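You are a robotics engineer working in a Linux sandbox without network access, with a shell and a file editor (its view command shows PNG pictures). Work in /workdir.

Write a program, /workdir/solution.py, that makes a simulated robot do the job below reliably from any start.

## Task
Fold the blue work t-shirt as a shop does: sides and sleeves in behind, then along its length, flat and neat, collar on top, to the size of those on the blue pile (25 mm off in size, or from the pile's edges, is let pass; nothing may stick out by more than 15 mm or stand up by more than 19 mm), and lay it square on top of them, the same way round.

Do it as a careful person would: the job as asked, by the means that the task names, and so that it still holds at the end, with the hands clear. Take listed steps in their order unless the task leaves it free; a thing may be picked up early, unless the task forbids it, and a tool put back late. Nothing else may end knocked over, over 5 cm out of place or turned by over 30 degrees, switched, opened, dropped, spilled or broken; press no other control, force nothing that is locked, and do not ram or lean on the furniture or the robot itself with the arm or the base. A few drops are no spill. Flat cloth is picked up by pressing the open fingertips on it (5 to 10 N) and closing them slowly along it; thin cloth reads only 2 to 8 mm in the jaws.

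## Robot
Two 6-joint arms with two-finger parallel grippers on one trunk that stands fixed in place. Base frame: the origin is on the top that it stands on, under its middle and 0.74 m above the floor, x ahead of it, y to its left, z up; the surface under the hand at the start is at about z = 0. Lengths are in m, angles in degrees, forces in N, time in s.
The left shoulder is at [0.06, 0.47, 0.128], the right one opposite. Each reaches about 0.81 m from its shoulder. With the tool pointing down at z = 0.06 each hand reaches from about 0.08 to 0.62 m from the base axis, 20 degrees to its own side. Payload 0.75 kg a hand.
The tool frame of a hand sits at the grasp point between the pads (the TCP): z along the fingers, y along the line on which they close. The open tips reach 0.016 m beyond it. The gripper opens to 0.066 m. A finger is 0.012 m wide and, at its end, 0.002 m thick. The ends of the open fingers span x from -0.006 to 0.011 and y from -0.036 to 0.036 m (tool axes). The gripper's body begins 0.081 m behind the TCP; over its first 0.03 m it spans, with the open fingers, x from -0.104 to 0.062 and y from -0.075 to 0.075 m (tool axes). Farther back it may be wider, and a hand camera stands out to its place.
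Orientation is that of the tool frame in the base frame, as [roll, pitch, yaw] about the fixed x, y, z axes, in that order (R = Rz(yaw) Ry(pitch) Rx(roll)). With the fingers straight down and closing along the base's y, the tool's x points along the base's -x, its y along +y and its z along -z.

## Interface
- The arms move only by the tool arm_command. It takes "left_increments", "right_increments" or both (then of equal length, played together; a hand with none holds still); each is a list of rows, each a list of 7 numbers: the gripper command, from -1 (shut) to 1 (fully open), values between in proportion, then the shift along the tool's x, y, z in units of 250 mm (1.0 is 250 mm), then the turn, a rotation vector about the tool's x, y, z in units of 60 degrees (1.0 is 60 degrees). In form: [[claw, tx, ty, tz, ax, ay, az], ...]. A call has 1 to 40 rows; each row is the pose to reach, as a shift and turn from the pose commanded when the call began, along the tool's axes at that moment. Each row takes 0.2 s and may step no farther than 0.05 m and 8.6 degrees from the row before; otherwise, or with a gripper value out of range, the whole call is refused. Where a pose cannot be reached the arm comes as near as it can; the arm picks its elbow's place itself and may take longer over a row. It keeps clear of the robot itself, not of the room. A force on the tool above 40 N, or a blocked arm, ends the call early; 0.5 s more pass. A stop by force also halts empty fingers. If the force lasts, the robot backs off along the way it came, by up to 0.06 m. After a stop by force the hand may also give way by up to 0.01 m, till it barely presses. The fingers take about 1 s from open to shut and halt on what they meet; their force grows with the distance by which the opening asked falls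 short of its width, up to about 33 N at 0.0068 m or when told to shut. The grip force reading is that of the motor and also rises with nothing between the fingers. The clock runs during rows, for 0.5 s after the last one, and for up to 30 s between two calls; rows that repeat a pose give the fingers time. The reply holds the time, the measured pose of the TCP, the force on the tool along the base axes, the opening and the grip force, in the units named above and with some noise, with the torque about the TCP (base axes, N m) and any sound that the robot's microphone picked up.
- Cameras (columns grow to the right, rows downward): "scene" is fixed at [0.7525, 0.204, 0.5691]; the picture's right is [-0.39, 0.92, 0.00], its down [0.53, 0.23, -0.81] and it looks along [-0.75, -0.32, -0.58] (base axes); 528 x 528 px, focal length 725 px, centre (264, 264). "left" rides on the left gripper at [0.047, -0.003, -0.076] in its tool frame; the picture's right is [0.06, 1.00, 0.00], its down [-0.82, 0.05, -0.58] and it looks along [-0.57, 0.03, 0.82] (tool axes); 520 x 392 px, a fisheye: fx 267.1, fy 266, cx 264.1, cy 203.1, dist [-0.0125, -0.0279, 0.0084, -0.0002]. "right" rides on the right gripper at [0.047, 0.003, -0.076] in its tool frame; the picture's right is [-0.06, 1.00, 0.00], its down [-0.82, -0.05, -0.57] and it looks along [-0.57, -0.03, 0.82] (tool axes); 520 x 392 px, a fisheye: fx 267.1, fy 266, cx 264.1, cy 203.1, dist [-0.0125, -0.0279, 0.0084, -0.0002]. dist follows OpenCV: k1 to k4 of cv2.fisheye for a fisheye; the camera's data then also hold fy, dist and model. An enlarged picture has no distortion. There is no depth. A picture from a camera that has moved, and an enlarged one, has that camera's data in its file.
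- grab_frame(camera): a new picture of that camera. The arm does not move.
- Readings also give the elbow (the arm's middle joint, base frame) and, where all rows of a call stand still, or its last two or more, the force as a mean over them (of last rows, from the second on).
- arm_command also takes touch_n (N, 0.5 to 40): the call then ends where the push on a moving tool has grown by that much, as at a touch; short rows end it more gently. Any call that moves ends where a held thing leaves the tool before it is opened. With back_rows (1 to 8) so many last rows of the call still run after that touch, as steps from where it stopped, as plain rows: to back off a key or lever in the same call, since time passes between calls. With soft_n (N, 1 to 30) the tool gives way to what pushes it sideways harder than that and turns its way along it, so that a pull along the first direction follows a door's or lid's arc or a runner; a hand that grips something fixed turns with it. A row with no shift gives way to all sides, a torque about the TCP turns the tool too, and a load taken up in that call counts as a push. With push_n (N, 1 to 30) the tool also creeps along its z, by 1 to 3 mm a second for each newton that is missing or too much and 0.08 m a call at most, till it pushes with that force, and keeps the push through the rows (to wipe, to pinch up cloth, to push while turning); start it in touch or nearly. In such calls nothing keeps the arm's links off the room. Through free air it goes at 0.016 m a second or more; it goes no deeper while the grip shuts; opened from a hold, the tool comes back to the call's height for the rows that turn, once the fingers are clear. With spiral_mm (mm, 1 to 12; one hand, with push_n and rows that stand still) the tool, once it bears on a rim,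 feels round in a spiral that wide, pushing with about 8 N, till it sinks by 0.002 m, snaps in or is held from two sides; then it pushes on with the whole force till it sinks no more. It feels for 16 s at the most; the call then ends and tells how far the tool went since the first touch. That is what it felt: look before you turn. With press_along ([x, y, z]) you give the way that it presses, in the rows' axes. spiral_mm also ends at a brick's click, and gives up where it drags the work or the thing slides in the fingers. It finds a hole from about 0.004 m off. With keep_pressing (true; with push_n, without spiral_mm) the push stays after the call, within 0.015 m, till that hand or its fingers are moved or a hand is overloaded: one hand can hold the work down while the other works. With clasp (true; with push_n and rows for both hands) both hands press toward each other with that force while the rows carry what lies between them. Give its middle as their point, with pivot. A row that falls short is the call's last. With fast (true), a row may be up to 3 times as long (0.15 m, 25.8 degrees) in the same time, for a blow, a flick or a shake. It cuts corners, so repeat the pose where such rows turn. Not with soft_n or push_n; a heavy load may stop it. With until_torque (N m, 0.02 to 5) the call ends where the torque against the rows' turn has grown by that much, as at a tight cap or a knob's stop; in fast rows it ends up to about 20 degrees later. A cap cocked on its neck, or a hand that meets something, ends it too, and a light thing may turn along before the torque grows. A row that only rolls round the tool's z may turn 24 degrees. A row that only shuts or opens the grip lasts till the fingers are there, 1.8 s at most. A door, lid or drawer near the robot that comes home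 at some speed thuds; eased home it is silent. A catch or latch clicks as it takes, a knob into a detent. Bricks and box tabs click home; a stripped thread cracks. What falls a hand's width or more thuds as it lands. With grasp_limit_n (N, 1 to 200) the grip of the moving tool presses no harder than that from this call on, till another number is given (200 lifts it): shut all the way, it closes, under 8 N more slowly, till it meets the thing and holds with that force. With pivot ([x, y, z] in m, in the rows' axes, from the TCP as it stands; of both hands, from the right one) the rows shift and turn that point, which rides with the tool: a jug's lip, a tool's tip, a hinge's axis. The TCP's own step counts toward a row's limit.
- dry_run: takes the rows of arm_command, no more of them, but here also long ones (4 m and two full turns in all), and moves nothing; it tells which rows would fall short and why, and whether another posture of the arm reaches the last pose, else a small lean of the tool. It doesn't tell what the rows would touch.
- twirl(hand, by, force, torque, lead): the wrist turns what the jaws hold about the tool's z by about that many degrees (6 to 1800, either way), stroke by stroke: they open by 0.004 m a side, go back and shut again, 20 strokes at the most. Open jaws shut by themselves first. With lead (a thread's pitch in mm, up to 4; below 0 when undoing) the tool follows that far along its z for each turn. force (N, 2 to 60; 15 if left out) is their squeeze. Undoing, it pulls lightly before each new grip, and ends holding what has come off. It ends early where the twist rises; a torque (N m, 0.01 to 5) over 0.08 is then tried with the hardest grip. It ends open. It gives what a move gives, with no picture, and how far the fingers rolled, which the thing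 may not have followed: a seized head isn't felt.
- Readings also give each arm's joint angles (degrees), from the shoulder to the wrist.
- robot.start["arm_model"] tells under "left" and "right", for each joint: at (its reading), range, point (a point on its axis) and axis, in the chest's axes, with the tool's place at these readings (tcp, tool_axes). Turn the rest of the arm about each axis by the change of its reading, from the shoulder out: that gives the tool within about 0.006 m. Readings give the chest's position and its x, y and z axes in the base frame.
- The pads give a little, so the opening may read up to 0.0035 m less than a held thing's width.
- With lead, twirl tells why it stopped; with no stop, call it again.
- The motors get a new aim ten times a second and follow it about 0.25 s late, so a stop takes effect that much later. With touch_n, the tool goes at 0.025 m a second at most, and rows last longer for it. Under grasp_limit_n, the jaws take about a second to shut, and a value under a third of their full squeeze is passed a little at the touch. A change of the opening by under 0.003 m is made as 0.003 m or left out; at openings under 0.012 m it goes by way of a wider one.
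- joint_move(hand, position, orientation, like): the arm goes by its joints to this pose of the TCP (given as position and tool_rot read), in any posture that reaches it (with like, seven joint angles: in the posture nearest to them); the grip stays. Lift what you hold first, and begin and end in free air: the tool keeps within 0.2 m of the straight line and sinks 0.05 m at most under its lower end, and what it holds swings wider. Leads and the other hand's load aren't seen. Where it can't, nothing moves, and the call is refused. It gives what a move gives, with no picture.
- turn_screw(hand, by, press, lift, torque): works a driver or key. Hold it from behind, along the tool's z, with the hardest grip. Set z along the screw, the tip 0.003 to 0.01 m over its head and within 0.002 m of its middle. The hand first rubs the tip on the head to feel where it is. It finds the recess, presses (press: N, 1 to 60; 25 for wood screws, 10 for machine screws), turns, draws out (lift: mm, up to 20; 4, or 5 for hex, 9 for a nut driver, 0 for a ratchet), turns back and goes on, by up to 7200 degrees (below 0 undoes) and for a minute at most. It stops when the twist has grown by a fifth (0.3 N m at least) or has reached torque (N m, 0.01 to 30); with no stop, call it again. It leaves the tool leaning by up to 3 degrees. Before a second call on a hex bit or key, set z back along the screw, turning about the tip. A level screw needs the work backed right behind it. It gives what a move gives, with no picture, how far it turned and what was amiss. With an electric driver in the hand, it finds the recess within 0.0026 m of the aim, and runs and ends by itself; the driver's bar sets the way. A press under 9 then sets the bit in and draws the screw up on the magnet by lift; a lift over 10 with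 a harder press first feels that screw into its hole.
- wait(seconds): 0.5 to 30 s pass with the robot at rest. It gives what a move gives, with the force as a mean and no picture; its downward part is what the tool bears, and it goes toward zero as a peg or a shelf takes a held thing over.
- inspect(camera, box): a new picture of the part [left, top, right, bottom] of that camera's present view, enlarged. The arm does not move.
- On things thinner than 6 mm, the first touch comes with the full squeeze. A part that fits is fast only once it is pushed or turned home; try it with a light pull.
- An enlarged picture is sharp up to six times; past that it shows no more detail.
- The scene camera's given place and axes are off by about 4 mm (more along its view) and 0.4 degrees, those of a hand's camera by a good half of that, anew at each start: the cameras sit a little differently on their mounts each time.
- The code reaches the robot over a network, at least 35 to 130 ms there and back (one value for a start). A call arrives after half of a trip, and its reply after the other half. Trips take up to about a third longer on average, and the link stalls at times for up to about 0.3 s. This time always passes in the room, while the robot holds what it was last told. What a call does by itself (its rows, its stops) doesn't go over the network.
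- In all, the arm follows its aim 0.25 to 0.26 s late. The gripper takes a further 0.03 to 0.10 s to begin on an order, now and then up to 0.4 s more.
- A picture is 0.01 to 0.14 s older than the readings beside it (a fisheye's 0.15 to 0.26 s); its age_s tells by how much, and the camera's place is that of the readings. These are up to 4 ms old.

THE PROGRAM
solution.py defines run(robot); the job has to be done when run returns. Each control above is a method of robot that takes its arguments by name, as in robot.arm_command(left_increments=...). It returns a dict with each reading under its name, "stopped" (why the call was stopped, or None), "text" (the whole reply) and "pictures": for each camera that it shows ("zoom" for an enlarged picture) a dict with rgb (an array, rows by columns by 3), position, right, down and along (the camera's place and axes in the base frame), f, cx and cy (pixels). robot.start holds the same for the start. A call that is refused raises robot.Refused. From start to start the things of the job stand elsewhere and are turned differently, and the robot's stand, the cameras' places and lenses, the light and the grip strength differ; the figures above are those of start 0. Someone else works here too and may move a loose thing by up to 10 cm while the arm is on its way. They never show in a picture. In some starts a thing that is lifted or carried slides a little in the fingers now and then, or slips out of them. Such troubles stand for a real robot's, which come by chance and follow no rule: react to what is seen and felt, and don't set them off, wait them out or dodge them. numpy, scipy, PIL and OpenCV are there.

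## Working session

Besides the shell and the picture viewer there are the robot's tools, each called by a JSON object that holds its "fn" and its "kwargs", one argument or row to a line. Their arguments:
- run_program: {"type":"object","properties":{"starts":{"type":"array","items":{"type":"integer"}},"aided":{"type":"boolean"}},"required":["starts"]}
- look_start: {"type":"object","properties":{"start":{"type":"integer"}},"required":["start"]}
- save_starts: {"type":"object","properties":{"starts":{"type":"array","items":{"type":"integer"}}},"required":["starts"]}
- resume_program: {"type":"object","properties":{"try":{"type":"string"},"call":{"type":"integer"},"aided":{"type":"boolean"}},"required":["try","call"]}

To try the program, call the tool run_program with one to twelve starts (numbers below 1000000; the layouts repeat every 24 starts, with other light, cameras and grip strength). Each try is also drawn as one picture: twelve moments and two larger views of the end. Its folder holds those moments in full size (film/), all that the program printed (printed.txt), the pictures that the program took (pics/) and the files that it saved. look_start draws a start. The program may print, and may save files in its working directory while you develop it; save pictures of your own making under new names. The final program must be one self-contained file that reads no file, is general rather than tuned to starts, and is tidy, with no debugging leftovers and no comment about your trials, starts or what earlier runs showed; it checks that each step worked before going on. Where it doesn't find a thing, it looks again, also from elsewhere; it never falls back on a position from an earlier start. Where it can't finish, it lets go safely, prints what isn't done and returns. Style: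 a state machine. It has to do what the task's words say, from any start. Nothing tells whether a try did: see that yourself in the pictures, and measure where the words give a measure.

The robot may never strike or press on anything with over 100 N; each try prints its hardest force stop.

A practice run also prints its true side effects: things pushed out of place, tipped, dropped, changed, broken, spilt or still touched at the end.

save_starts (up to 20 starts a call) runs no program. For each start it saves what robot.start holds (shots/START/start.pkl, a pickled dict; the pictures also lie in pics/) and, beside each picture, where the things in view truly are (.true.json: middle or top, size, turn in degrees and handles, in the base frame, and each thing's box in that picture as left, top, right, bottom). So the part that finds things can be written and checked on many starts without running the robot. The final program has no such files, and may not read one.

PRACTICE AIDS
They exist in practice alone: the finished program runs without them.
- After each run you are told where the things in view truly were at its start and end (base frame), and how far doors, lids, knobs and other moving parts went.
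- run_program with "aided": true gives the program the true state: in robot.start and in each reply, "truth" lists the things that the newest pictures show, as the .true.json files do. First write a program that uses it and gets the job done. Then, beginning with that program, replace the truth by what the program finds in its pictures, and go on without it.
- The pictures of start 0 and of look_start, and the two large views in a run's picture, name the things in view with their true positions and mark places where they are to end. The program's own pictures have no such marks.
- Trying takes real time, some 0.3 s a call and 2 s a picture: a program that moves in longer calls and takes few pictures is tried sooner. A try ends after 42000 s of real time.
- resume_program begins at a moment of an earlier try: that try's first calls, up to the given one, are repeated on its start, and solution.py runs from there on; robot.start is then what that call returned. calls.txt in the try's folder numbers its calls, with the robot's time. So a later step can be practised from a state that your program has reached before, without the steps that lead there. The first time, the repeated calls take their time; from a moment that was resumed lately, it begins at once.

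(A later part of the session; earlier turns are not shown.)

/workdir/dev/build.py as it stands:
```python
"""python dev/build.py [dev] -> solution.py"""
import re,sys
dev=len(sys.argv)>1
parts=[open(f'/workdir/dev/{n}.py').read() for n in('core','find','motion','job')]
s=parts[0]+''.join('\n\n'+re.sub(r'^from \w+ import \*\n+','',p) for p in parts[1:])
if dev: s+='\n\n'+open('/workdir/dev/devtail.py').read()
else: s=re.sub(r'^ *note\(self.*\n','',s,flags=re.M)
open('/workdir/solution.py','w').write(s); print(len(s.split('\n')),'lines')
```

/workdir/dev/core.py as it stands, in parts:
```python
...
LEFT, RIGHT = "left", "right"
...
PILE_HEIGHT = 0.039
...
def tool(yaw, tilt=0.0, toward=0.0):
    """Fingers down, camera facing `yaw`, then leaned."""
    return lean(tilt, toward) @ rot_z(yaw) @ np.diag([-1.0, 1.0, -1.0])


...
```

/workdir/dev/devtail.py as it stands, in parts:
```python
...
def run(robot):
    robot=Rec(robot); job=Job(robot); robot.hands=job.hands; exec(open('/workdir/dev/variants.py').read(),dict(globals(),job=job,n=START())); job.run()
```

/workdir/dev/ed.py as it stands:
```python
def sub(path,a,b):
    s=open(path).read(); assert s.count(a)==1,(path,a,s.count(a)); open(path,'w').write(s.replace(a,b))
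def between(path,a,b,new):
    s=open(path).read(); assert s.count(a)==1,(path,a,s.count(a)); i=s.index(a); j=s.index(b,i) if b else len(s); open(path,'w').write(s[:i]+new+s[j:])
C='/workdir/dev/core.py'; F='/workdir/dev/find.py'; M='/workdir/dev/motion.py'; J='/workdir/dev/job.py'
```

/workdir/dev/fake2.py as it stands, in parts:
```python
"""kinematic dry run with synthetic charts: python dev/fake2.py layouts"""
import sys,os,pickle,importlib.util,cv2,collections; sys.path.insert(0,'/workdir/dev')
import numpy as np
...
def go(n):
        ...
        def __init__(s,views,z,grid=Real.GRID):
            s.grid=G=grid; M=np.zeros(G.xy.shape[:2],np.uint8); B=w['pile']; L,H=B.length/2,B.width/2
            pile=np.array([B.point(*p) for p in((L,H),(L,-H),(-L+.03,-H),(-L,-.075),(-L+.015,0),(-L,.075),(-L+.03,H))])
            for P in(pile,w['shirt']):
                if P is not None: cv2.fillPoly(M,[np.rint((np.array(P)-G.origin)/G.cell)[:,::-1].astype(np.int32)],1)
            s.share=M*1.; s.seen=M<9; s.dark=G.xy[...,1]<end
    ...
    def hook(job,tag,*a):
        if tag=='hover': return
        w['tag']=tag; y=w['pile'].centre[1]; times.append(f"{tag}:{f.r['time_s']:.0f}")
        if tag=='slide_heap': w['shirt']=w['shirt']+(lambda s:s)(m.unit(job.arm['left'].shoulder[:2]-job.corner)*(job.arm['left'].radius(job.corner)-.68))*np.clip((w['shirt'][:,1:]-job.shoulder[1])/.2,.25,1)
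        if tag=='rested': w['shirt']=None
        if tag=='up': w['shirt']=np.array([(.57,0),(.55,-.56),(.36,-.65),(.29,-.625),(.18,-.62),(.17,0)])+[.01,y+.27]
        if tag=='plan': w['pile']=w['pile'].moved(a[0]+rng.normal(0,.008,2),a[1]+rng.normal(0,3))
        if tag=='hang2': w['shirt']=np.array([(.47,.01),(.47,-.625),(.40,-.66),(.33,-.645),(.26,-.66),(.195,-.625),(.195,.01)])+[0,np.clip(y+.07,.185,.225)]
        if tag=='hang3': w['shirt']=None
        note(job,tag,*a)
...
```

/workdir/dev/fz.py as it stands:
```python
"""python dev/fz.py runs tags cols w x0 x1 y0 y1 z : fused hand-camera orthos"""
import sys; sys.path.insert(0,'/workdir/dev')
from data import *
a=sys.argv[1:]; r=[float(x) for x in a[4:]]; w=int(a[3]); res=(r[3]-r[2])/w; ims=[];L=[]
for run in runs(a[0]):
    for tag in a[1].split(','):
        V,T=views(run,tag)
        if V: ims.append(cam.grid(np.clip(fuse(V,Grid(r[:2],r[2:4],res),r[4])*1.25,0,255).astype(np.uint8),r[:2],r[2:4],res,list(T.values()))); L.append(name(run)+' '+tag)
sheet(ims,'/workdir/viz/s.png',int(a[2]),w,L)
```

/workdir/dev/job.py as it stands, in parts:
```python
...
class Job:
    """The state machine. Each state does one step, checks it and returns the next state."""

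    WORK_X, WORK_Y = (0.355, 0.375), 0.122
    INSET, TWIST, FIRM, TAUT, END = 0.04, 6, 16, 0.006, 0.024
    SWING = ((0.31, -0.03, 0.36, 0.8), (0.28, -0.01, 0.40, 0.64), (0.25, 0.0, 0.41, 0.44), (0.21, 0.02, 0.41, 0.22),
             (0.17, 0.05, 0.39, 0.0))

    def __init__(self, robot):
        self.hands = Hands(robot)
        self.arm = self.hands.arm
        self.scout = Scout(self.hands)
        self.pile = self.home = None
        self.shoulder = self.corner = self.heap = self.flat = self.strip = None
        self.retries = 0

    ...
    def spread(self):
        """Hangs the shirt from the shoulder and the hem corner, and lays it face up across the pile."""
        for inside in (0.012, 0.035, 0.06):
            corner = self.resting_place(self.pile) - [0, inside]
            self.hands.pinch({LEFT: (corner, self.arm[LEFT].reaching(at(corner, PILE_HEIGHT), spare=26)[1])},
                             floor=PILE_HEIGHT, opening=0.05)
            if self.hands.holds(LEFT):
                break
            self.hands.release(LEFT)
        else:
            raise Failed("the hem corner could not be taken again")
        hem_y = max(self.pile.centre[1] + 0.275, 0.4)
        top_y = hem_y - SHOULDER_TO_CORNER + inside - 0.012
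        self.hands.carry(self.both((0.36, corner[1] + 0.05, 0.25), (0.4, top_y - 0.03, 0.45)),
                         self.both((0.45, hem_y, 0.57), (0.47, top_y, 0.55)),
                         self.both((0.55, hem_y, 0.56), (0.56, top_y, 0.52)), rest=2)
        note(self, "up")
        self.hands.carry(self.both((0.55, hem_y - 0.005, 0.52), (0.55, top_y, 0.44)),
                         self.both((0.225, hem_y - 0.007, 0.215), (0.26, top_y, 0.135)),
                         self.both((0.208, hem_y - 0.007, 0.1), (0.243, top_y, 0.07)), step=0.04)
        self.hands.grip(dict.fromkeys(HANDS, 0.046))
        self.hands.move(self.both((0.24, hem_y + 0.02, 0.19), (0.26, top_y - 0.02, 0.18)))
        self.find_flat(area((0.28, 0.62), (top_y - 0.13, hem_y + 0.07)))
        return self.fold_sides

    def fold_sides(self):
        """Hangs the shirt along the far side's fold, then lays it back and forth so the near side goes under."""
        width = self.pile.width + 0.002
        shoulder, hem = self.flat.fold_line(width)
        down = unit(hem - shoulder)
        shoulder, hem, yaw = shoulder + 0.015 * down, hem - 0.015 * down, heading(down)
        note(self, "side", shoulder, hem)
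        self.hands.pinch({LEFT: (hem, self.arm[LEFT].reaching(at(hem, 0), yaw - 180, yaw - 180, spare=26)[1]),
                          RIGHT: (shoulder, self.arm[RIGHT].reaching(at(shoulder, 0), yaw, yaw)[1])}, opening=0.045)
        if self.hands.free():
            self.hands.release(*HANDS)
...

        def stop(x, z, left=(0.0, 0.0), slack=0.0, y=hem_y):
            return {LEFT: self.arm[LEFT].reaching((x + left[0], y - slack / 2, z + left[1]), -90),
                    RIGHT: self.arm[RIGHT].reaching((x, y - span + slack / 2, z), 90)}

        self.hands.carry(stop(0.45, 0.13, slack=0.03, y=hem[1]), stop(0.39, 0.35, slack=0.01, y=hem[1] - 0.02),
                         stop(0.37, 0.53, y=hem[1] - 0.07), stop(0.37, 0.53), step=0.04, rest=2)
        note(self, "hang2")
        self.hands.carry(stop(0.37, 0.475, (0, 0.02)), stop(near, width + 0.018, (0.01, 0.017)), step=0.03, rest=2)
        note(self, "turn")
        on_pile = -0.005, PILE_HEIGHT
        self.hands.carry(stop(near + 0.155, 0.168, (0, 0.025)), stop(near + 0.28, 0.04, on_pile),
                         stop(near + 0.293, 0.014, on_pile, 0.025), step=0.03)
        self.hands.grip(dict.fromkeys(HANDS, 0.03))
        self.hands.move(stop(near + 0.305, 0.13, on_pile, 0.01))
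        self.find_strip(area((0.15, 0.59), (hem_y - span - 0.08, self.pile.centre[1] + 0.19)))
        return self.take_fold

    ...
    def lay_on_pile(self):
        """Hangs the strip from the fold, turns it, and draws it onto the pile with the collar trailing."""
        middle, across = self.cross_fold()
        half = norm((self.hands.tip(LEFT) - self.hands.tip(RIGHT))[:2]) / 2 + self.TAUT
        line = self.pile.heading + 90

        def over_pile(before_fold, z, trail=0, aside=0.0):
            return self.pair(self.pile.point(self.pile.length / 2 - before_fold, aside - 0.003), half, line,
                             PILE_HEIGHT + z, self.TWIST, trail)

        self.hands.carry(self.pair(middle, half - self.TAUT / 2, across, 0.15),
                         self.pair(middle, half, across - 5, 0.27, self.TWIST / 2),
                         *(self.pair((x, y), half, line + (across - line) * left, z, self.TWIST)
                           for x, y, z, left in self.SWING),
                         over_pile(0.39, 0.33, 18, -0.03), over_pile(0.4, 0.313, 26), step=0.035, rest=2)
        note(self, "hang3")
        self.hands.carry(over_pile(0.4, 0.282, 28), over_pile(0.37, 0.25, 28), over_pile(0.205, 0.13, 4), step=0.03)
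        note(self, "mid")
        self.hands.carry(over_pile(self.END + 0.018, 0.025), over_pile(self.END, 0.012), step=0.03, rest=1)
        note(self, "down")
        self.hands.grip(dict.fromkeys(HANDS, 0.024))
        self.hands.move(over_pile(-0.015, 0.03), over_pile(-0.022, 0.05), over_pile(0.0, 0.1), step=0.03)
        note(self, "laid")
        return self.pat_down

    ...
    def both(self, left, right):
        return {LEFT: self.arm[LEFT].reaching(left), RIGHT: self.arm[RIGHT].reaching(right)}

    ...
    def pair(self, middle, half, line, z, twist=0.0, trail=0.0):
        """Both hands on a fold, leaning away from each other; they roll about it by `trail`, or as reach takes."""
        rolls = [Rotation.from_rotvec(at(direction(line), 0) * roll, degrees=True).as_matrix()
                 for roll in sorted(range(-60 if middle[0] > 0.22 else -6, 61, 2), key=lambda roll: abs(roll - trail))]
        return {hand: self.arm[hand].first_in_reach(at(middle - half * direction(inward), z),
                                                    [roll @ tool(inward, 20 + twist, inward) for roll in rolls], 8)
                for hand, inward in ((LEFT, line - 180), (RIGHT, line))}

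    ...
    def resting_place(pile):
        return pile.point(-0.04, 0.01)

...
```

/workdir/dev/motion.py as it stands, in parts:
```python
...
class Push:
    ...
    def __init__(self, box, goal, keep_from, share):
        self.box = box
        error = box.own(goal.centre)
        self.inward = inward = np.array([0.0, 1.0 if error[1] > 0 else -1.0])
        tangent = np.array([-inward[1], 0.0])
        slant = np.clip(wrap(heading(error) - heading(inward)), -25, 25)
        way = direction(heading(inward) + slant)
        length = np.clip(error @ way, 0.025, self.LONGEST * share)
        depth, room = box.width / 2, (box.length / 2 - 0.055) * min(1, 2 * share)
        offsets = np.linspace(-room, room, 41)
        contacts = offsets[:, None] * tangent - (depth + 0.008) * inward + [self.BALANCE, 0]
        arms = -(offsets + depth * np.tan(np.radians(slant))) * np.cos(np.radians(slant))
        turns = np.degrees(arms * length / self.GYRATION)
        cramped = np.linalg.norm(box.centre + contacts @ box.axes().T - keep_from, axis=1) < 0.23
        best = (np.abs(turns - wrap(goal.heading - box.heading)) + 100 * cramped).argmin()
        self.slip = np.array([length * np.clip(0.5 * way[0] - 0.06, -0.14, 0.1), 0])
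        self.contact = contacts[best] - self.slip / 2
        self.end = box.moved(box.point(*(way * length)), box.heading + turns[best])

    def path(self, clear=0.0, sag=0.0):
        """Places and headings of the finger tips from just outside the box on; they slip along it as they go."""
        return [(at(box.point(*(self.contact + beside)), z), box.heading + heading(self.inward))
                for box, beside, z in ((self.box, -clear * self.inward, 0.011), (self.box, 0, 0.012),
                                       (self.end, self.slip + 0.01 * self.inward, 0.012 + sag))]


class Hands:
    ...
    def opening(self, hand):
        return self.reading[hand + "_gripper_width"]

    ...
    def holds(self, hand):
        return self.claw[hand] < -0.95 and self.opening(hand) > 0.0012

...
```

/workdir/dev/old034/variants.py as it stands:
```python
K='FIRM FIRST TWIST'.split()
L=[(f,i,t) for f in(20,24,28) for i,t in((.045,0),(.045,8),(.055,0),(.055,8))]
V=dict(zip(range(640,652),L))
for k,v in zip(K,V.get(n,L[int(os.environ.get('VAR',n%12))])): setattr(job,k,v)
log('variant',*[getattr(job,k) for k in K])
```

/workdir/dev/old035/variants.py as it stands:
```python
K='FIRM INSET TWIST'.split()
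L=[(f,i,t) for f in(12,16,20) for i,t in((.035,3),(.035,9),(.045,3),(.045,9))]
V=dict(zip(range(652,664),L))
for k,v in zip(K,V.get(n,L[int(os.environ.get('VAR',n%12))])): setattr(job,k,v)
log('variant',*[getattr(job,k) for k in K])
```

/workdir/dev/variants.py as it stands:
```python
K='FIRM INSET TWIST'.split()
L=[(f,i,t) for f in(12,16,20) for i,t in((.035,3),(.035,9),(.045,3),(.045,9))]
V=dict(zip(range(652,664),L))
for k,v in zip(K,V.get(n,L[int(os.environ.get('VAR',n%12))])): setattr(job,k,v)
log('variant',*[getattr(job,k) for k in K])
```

```bash
cd /workdir && cat > /tmp/e.py <<'E'
import sys; sys.path.insert(0,'/workdir/dev')
from ed import *
sub(M,'''        turns = np.degrees(arms * length / self.GYRATION)
''','''        turns = np.degrees(arms * length / self.GYRATION)
        turns[turns * slant > 0] *= np.interp(abs(slant), (12, 20), (1, 1.6))  # it turns readily into a slanted push
''')
sub(J,'''        for inside in (0.012, 0.035, 0.06):
            corner = self.resting_place(self.pile) - [0, inside]
''','''        for inside in (0.019, 0.038, 0.06):
            corner = self.resting_place(self.pile) + [0.01, -inside]
''')
sub(J,"            if self.hands.holds(LEFT):\n","            if self.hands.opening(LEFT) > 0.00165:\n")
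sub(J,"inside - 0.012\n","inside - 0.014\n")
sub(J,'''self.both((0.55, hem_y - 0.005, 0.52), (0.55, top_y, 0.44)),
                         self.both((0.225, hem_y - 0.007, 0.215),''','''self.both((0.55, hem_y - 0.007, 0.487), (0.55, top_y, 0.435)),
                         self.both((0.225, hem_y - 0.01, 0.18),''')
sub(J,"width = self.pile.width + 0.002","width = self.pile.width - self.NARROWER")
sub(J,"stop(0.37, 0.475, (0, 0.02)), stop(near, width + 0.018, (0.01, 0.017))","stop(0.37, 0.46, (0, 0.015)), stop(near, width + 0.016, (0.01, 0.013))")
sub(J,'''stop(near + 0.155, 0.168, (0, 0.025)), stop(near + 0.28, 0.04, on_pile),
                         stop(near + 0.293, 0.014, on_pile, 0.025), step=0.03)''','''stop(near + 0.56 * width, 0.605 * width, (0, 0.025)), stop(far, 0.04, on_pile),
                         stop(far + 0.013, 0.014, on_pile, 0.025), step=0.03)''')
sub(J,"on_pile = -0.005, PILE_HEIGHT","far, on_pile = near + width + 0.001, (-0.005, PILE_HEIGHT)")
sub(J,"stop(near + 0.305, 0.13","stop(far + 0.025, 0.13")
between(J,"    INSET, TWIST, FIRM","    def __init__(self, robot):\n        self.hands = Hands",'''    INSET, TWIST, FIRM, TAUT, END, NARROWER = 0.055, 10, 16, 0.004, 0.014, 0.024
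    SWING = ((0.285, -0.03, 0.36, 0.8), (0.26, -0.01, 0.40, 0.64), (0.24, 0.0, 0.41, 0.44), (0.205, 0.02, 0.41, 0.22),
             (0.17, 0.05, 0.39, 0.0))

''')
sub(J,'''tool(inward, 20 + twist, inward) for roll in rolls], 8)
                for hand, inward in ((LEFT, line - 180), (RIGHT, line))}''','''tool(inward, tilt + twist, inward) for roll in rolls], 8)
                for hand, inward, tilt in ((LEFT, line - 180, 26), (RIGHT, line, 18))}''')
sub(J,"self.pair(middle, half, across - 5, 0.27, self.TWIST / 2)","self.pair(middle + [-0.012, 0.01], half, across - 5, 0.27, self.TWIST / 2)")
open('/workdir/dev/variants.py','w').write('''K='INSET TWIST TAUT'.split()
L=[(i,t,u) for i in(.05,.06) for t in(4,10,16) for u in(.002,.007)]
V=dict(zip(range(664,676),L))
for k,v in zip(K,V.get(n,L[int(os.environ.get('VAR',n%12))])): setattr(job,k,v)
log('variant',*[getattr(job,k) for k in K])
''')
sub('/workdir/dev/fake2.py',"[(.47,.01),(.47,-.625),","[(.45,.01),(.45,-.625),")
E
python /tmp/e.py && python dev/build.py dev && for v in 0 11; do VAR=$v N=8 python dev/fake2.py 2 3 7 11 14 23 8; done
```

```text
1333 lines
== 2 time 175.6 calls 78 looks 45 pushes 2
== 3 time 183.4 calls 79 looks 47 pushes 2
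== 7 time 166.6 calls 72 looks 41 pushes 2
== 11 time 171.4 calls 72 looks 40 pushes 2
== 14 time 179.2 calls 77 looks 44 pushes 2
== 23 time 175.4 calls 77 looks 44 pushes 2
== 8 time 177.4 calls 76 looks 43 pushes 3
== 2 time 174.8 calls 78 looks 45 pushes 2
== 3 time 183.2 calls 79 looks 47 pushes 2
== 7 time 165.8 calls 72 looks 41 pushes 2
== 11 time 167.8 calls 71 looks 40 pushes 2
    hang3 elbow [-0.009  0.527  0.421] wall 0.62
== 14 time 178.4 calls 77 looks 44 pushes 2
== 23 time 174.4 calls 77 looks 44 pushes 2
== 8 time 177.0 calls 76 looks 43 pushes 3
```

{"fn": "run_program", "kwargs": {
  "starts": [664,665,666,667,668,669,670,671,672,673,674,675],
  "aided": true
}}

```text
start 664: the program ran to its end; ended at 264 s after 188 calls; force stops 0; side effects: none; picture: runs/036_start664/film.png
truly, at the start (base frame, m): blue work t-shirt middle [0.35, -0.02, 0.021], its own corners (two of the hem, then the upper outer ends) [[0.584, 0.145, 0.012], [0.505, 0.001, 0.002], [0.269, -0.191, 0.008], [0.373, 0.051, 0.035]], the middle of its top edge [0.298, -0.214, 0.002], 23% lying open
truly, at the end (base frame, m): blue work t-shirt middle [0.378, 0.511, 0.051], its own corners (two of the hem, then the upper outer ends) [[0.228, 0.418, 0.043], [0.229, 0.55, 0.047], [0.286, 0.521, 0.049], [0.284, 0.538, 0.058]], the middle of its top edge [0.206, 0.517, 0.041], 28% lying open

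start 665: the program ran to its end; ended at 237 s after 178 calls; force stops 0; side effects: none; picture: runs/036_start665/film.png
truly, at the start (base frame, m): blue work t-shirt middle [0.348, -0.252, 0.021], its own corners (two of the hem, then the upper outer ends) [[0.606, -0.127, 0.012], [0.505, -0.256, 0.002], [0.241, -0.407, 0.008], [0.383, -0.186, 0.035]], the middle of its top edge [0.266, -0.435, 0.002], 23% lying open; folded blue work t-shirt middle [0.363, 0.292, 0.029], turned 85.0 degrees; folded blue work t-shirt middle [0.346, 0.295, 0.009], turned 83.0 degrees
truly, at the end (base frame, m): blue work t-shirt middle [0.382, 0.296, 0.051], its own corners (two of the hem, then the upper outer ends) [[0.25, 0.177, 0.05], [0.235, 0.343, 0.044], [0.273, 0.309, 0.045], [0.28, 0.287, 0.061]], the middle of its top edge [0.209, 0.296, 0.041], 29% lying open

start 666: the program ran to its end; ended at 238 s after 180 calls; force stops 0; side effects: none; picture: runs/036_start666/film.png
truly, at the start (base frame, m): blue work t-shirt middle [0.297, -0.106, 0.021], its own corners (two of the hem, then the upper outer ends) [[0.39, 0.165, 0.012], [0.411, 0.002, 0.002], [0.331, -0.292, 0.008], [0.275, -0.035, 0.035]], the middle of its top edge [0.368, -0.294, 0.002], 23% lying open; folded blue work t-shirt middle [0.386, 0.4, 0.029], turned 87.0 degrees; folded blue work t-shirt middle [0.37, 0.401, 0.009], turned 84.0 degrees
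truly, at the end (base frame, m): blue work t-shirt middle [0.393, 0.407, 0.051], its own corners (two of the hem, then the upper outer ends) [[0.242, 0.316, 0.047], [0.257, 0.464, 0.046], [0.299, 0.421, 0.044], [0.289, 0.42, 0.059]], the middle of its top edge [0.219, 0.424, 0.041], 28% lying open

start 667: the program ran to its end; ended at 312 s after 232 calls; force stops 0; side effects: none; picture: runs/036_start667/film.png
truly, at the start (base frame, m): blue work t-shirt middle [0.373, -0.006, 0.021], its own corners (two of the hem, then the upper outer ends) [[0.606, 0.161, 0.012], [0.529, 0.016, 0.002], [0.294, -0.178, 0.008], [0.396, 0.064, 0.035]], the middle of its top edge [0.324, -0.201, 0.002], 23% lying open; folded blue work t-shirt middle [0.362, 0.41, 0.029], turned 79.0 degrees; folded blue work t-shirt middle [0.346, 0.408, 0.009], turned 77.0 degrees
truly, at the end (base frame, m): blue work t-shirt middle [0.403, 0.424, 0.051], its own corners (two of the hem, then the upper outer ends) [[0.274, 0.324, 0.044], [0.28, 0.455, 0.046], [0.28, 0.444, 0.048], [0.295, 0.414, 0.052]], the middle of its top edge [0.225, 0.397, 0.041], 30% lying open

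start 668: the program ran to its end; ended at 270 s after 190 calls; force stops 0; side effects: none; picture: runs/036_start668/film.png
truly, at the start (base frame, m): blue work t-shirt middle [0.25, -0.03, 0.021], its own corners (two of the hem, then the upper outer ends) [[0.435, 0.189, 0.012], [0.396, 0.03, 0.002], [0.215, -0.215, 0.008], [0.255, 0.044, 0.035]], the middle of its top edge [0.25, -0.231, 0.002], 23% lying open; folded blue work t-shirt middle [0.36, 0.464, 0.029], turned 89.0 degrees; folded blue work t-shirt middle [0.343, 0.463, 0.009], turned 86.0 degrees
truly, at the end (base frame, m): blue work t-shirt middle [0.373, 0.472, 0.05], its own corners (two of the hem, then the upper outer ends) [[0.237, 0.357, 0.045], [0.229, 0.524, 0.046], [0.26, 0.495, 0.048], [0.276, 0.501, 0.059]], the middle of its top edge [0.196, 0.465, 0.041], 30% lying open

start 669: the program ran to its end; ended at 250 s after 191 calls; force stops 0; side effects: none; picture: runs/036_start669/film.png
truly, at the start (base frame, m): blue work t-shirt middle [0.374, 0.018, 0.021], its own corners (two of the hem, then the upper outer ends) [[0.578, 0.22, 0.012], [0.524, 0.065, 0.002], [0.323, -0.164, 0.008], [0.386, 0.091, 0.035]], the middle of its top edge [0.356, -0.182, 0.002], 23% lying open
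truly, at the end (base frame, m): blue work t-shirt middle [0.416, 0.571, 0.051], its own corners (two of the hem, then the upper outer ends) [[0.276, 0.497, 0.041], [0.291, 0.642, 0.045], [0.313, 0.582, 0.056], [0.33, 0.618, 0.054]], the middle of its top edge [0.234, 0.594, 0.041], 30% lying open

start 670: the program ran to its end; ended at 250 s after 183 calls; force stops 0; side effects: none; picture: runs/036_start670/film.png
truly, at the start (base frame, m): blue work t-shirt middle [0.408, -0.001, 0.021], its own corners (two of the hem, then the upper outer ends) [[0.596, 0.216, 0.012], [0.554, 0.057, 0.002], [0.372, -0.186, 0.008], [0.414, 0.073, 0.035]], the middle of its top edge [0.406, -0.202, 0.002], 23% lying open; worktop oil bottle middle [0.545, -0.825, 0.052], turned 90.0 degrees; folded blue work t-shirt middle [0.356, 0.535, 0.029], turned 90.0 degrees; folded blue work t-shirt middle [0.339, 0.531, 0.009], turned 87.0 degrees
truly, at the end (base frame, m): blue work t-shirt middle [0.372, 0.533, 0.051], its own corners (two of the hem, then the upper outer ends) [[0.236, 0.459, 0.045], [0.227, 0.575, 0.046], [0.276, 0.531, 0.044], [0.266, 0.518, 0.059]], the middle of its top edge [0.195, 0.523, 0.041], 29% lying open

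start 671: the program ran to its end; ended at 243 s after 188 calls; force stops 0; side effects: none; picture: runs/036_start671/film.png
truly, at the start (base frame, m): blue work t-shirt middle [0.361, -0.145, 0.021], its own corners (two of the hem, then the upper outer ends) [[0.605, 0.006, 0.012], [0.517, -0.133, 0.002], [0.27, -0.31, 0.008], [0.389, -0.076, 0.035]], the middle of its top edge [0.298, -0.335, 0.002], 23% lying open; folded blue work t-shirt middle [0.329, 0.21, 0.029], turned 81.0 degrees; folded blue work t-shirt middle [0.313, 0.21, 0.009], turned 79.0 degrees
truly, at the end (base frame, m): blue work t-shirt middle [0.379, 0.212, 0.05], its own corners (two of the hem, then the upper outer ends) [[0.227, 0.124, 0.05], [0.233, 0.233, 0.046], [0.295, 0.196, 0.044], [0.281, 0.238, 0.059]], the middle of its top edge [0.204, 0.2, 0.041], 27% lying open

start 672: the program ran to its end; ended at 119 s after 79 calls; force stops 0; side effects: crew pile was pushed out of place; picture: runs/036_start672/film.png
truly, at the start (base frame, m): blue work t-shirt middle [0.36, -0.041, 0.021], its own corners (two of the hem, then the upper outer ends) [[0.582, 0.14, 0.012], [0.514, -0.009, 0.002], [0.292, -0.217, 0.008], [0.379, 0.031, 0.035]], the middle of its top edge [0.323, -0.238, 0.002], 23% lying open; folded blue work t-shirt middle [0.388, 0.42, 0.029], turned 89.0 degrees; folded blue work t-shirt middle [0.372, 0.419, 0.009], turned 86.0 degrees
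truly, at the end (base frame, m): blue work t-shirt middle [0.32, -0.197, 0.027], its own corners (two of the hem, then the upper outer ends) [[0.47, -0.049, 0.002], [0.31, 0.074, 0.041], [0.289, -0.416, 0.001], [0.254, -0.091, 0.055]], the middle of its top edge [0.302, -0.423, 0.002], 23% lying open; folded blue work t-shirt middle [0.38, 0.119, 0.029], turned 91.0 degrees; folded blue work t-shirt middle [0.365, 0.124, 0.009], turned 90.0 degrees
Not done: the hem corner could not be taken again

start 673: the program ran to its end; ended at 272 s after 203 calls; force stops 0; side effects: none; picture: runs/036_start673/film.png
truly, at the start (base frame, m): blue work t-shirt middle [0.394, -0.159, 0.021], its own corners (two of the hem, then the upper outer ends) [[0.595, 0.046, 0.012], [0.543, -0.11, 0.002], [0.345, -0.341, 0.008], [0.405, -0.085, 0.035]], the middle of its top edge [0.379, -0.359, 0.002], 23% lying open
truly, at the end (base frame, m): blue work t-shirt middle [0.411, 0.468, 0.051], its own corners (two of the hem, then the upper outer ends) [[0.246, 0.375, 0.044], [0.277, 0.487, 0.05], [0.321, 0.46, 0.045], [0.32, 0.461, 0.063]], the middle of its top edge [0.242, 0.48, 0.041], 27% lying open

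start 674: the program ran to its end; ended at 249 s after 188 calls; force stops 0; side effects: none; picture: runs/036_start674/film.png
truly, at the start (base frame, m): blue work t-shirt middle [0.35, -0.206, 0.021], its own corners (two of the hem, then the upper outer ends) [[0.51, 0.032, 0.012], [0.488, -0.131, 0.002], [0.335, -0.394, 0.008], [0.347, -0.131, 0.035]], the middle of its top edge [0.371, -0.405, 0.002], 23% lying open; folded blue work t-shirt middle [0.347, 0.246, 0.029], turned 102.0 degrees; folded blue work t-shirt middle [0.334, 0.234, 0.009], turned 100.0 degrees
truly, at the end (base frame, m): blue work t-shirt middle [0.384, 0.257, 0.053], its own corners (two of the hem, then the upper outer ends) [[0.226, 0.185, 0.041], [0.237, 0.278, 0.046], [0.279, 0.275, 0.058], [0.31, 0.325, 0.07]], the middle of its top edge [0.209, 0.249, 0.041], 26% lying open

start 675: the program ran to its end; ended at 229 s after 175 calls; force stops 0; side effects: none; picture: runs/036_start675/film.png
truly, at the start (base frame, m): blue work t-shirt middle [0.333, -0.264, 0.021], its own corners (two of the hem, then the upper outer ends) [[0.562, -0.092, 0.012], [0.488, -0.238, 0.002], [0.258, -0.437, 0.008], [0.354, -0.193, 0.035]], the middle of its top edge [0.288, -0.46, 0.002], 23% lying open; folded blue work t-shirt middle [0.358, 0.295, 0.029], turned 103.0 degrees; folded blue work t-shirt middle [0.346, 0.283, 0.009], turned 100.0 degrees
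truly, at the end (base frame, m): blue work t-shirt middle [0.385, 0.297, 0.052], its own corners (two of the hem, then the upper outer ends) [[0.227, 0.213, 0.045], [0.237, 0.329, 0.046], [0.283, 0.309, 0.046], [0.314, 0.362, 0.056]], the middle of its top edge [0.213, 0.268, 0.041], 26% lying open
```

```bash
cd /workdir; mkdir -p dev/old036 && cp dev/{core,find,motion,job,devtail,variants}.py dev/old036/; python dev/fz.py 036 sweep 4 440 .1 .6 -.11 .36 .05 && python dev/prof.py 036; python dev/res.py 036 | grep -v "strip own"
```

```text
664 0.05 4 0.002                         strip 115|134 113|136 111|134 105|138 219|148 w 250 250 246 244 368 final 307 299 279 269 263 d  51|  5  50| -1 hem +29 top 73
665 0.05 4 0.007                         strip 112|131 108|131 108|133 104|135 210|157 w 244 240 242 240 368 final 323 315 297 277 265 d  59| 19  60| 15 hem +46 top 72
666 0.05 10 0.002                        strip 115|130 115|130 113|132 107|136 215|158 w 246 246 246 244 374 final 296 294 288 272 266 d  46|  4  44|  4 hem +39 top 75
667 0.05 10 0.007                        strip 139|124 145|128 147|132 145|130 225|142 w 264 274 280 276 368 final 320 320 308 286 274 d  23| 34  18| 28 hem +21 top 77
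668 0.05 16 0.002                        strip 124|129 122|125 118|125 114|129 236|137 w 254 248 244 244 374 final 312 312 300 284 262 d  31| 27  35| 29 hem +50 top 73
669 0.05 16 0.007                        strip 129|136 127|138 121|140 115|142 209|152 w 266 266 262 258 362 final 302 300 293 285 269 d  34|  2  40| -6 hem +20 top 73
670 0.06 4 0.002                         strip 119|134 119|136 119|136 115|136 203|148 w 254 256 256 252 352 final 300 300 288 270 262 d  29| 17  29| 15 hem +27 top 71
671 0.06 4 0.007                         strip 115|136 115|138 111|140 107|140 185|182 w 252 254 252 248 368 final 306 298 279 265 248 d  40| 13  34| 10 hem +23 top 72
673 0.06 10 0.007                        strip 108|143 106|143 104|139 100|143 214|169 w 252 250 244 244 384 final 296 290 278 270 248 d  46| -2  50|-10 hem +16 top 76
674 0.06 16 0.002                        strip 124|115 124|125 120|129 114|131 226|135 w 240 250 250 246 362 final 270 272 264 264 244 d  23|  8  21|  1 hem -4 top 83
675 0.06 16 0.007                        strip 116|131 112|129 110|131 104|131 210|143 w 248 242 242 236 354 final 280 278 276 262 258 d   5| 27   9| 27 hem +33 top 78
== 664 0.05 4 0.002 
   pinch L7.0R7.3 L6.5R6.5 L6.2R6.0 L6.0R5.5 | strip 0.246 | laid top 0.082
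   sides -150|152 -143|143 -130|136 -131|131 len -173|187 N(-156,13) own (-137,-85)(-132,46)(-75,15)(-77,31) quad (173,-119)(177,117)(-141,155)(-128,-150) top 0.073
== 665 0.05 4 0.007 
   pinch L6.2R7.4 L6.2R6.7 L6.0R6.2 L5.7R4.6 | strip 0.254 | laid top 0.079
   sides -160|160 -151|146 -139|136 -133|131 len -186|178 N(-165,9) own (-132,-111)(-138,54)(-102,19)(-96,-2) quad (168,-123)(171,121)(-155,150)(-136,-160) top 0.072
== 666 0.05 10 0.002 
   pinch L6.2R6.5 L6.0R5.2 L6.0R4.7 L5.7R4.7 | strip 0.254 | laid top 0.077
   sides -163|132 -156|133 -141|128 -133|132 len -183|181 N(-165,0) own (-133,-107)(-130,41)(-86,1)(-95,0) quad (170,-123)(176,111)(-160,120)(-144,-160) top 0.075
== 667 0.05 10 0.007 
   pinch L6.5R6.5 L4.8R6.5 L4.8R6.5 L7.1R6.5 L6.8R6.5 L6.8R6.5 | strip 0.266 | laid top 0.084
   sides -144|163 -146|165 -141|145 -136|137 len -175|205 N(-143,13) own (-109,-69)(-79,58)(-82,47)(-72,15) quad (191,-134)(197,133)(-108,158)(-119,-151) top 0.077
== 668 0.05 16 0.002 
   pinch L7.6R7.6 L6.9R6.6 L6.6R6.3 L6.3R6.3 | strip 0.254 | laid top 0.074
   sides -152|159 -147|148 -140|139 -130|131 len -178|192 N(-168,4) own (-133,-105)(-131,61)(-102,31)(-86,36) quad (176,-124)(170,114)(-149,162)(-141,-152) top 0.073
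== 669 0.05 16 0.007 
   pinch L6.5R6.7 L6.5R6.0 L6.0R5.3 L6.0R5.3 | strip 0.252 | laid top 0.077
   sides -140|164 -137|152 -133|146 -137|131 len -177|194 N(-169,23) own (-123,-71)(-117,74)(-92,15)(-77,53) quad (175,-118)(176,122)(-137,176)(-151,-135) top 0.073
== 670 0.06 4 0.002 
   pinch L6.3R6.6 L5.9R6.3 L5.3R5.9 L5.0R5.0 | strip 0.254 | laid top 0.078
   sides -151|144 -150|139 -137|130 -131|130 len -190|175 N(-170,-5) own (-132,-70)(-135,45)(-88,-1)(-99,-14) quad (165,-128)(169,119)(-161,143)(-150,-152) top 0.071
== 671 0.06 4 0.007 
   pinch L7.8R5.7 L7.6R4.6 L7.6R4.6 L7.6R6.7 L7.0R6.5 L7.0R6.5 | strip 0.25 | laid top 0.078
   sides -142|139 -157|138 -138|132 -130|132 len -167|208 N(-127,-8) own (-108,-85)(-97,22)(-37,-16)(-48,25) quad (203,-125)(201,125)(-118,139)(-103,-154) top 0.072
== 672 0.06 10 0.002 Not done: the hem corner could not be taken again
   pinch | strip | laid top
   
== 673 0.06 10 0.007 
   pinch L6.7R4.4 L5.2R4.4 L5.2R4.4 L7.0R6.3 L7.0R6.3 L7.0R6.3 | strip 0.252 | laid top 0.076
   sides -126|137 -128|155 -126|143 -132|131 len -172|208 N(-128,23) own (-125,-82)(-92,29)(-49,2)(-49,2) quad (205,122)(-94,169)(-128,-117)(188,-131) top 0.076
== 674 0.06 16 0.002 
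   pinch L6.8R4.9 L6.8R4.6 L6.8R4.6 L7.2R7.6 L6.8R6.8 L6.8R6.8 | strip 0.252 | laid top 0.084
   sides -128|132 -127|138 -127|131 -121|134 len -167|207 N(-140,15) own (-130,-51)(-109,41)(-68,32)(-31,79) quad (198,101)(-111,137)(-137,-116)(185,-129) top 0.083
== 675 0.06 16 0.007 
   pinch L7.4R7.8 L7.0R7.4 L6.6R6.6 L6.2R6.6 | strip 0.248 | laid top 0.081
   sides -143|130 -142|129 -135|124 -131|126 len -174|185 N(-158,-26) own (-146,-82)(-133,33)(-88,12)(-57,65) quad (169,-129)(173,116)(-153,119)(-141,-145) top 0.078
```

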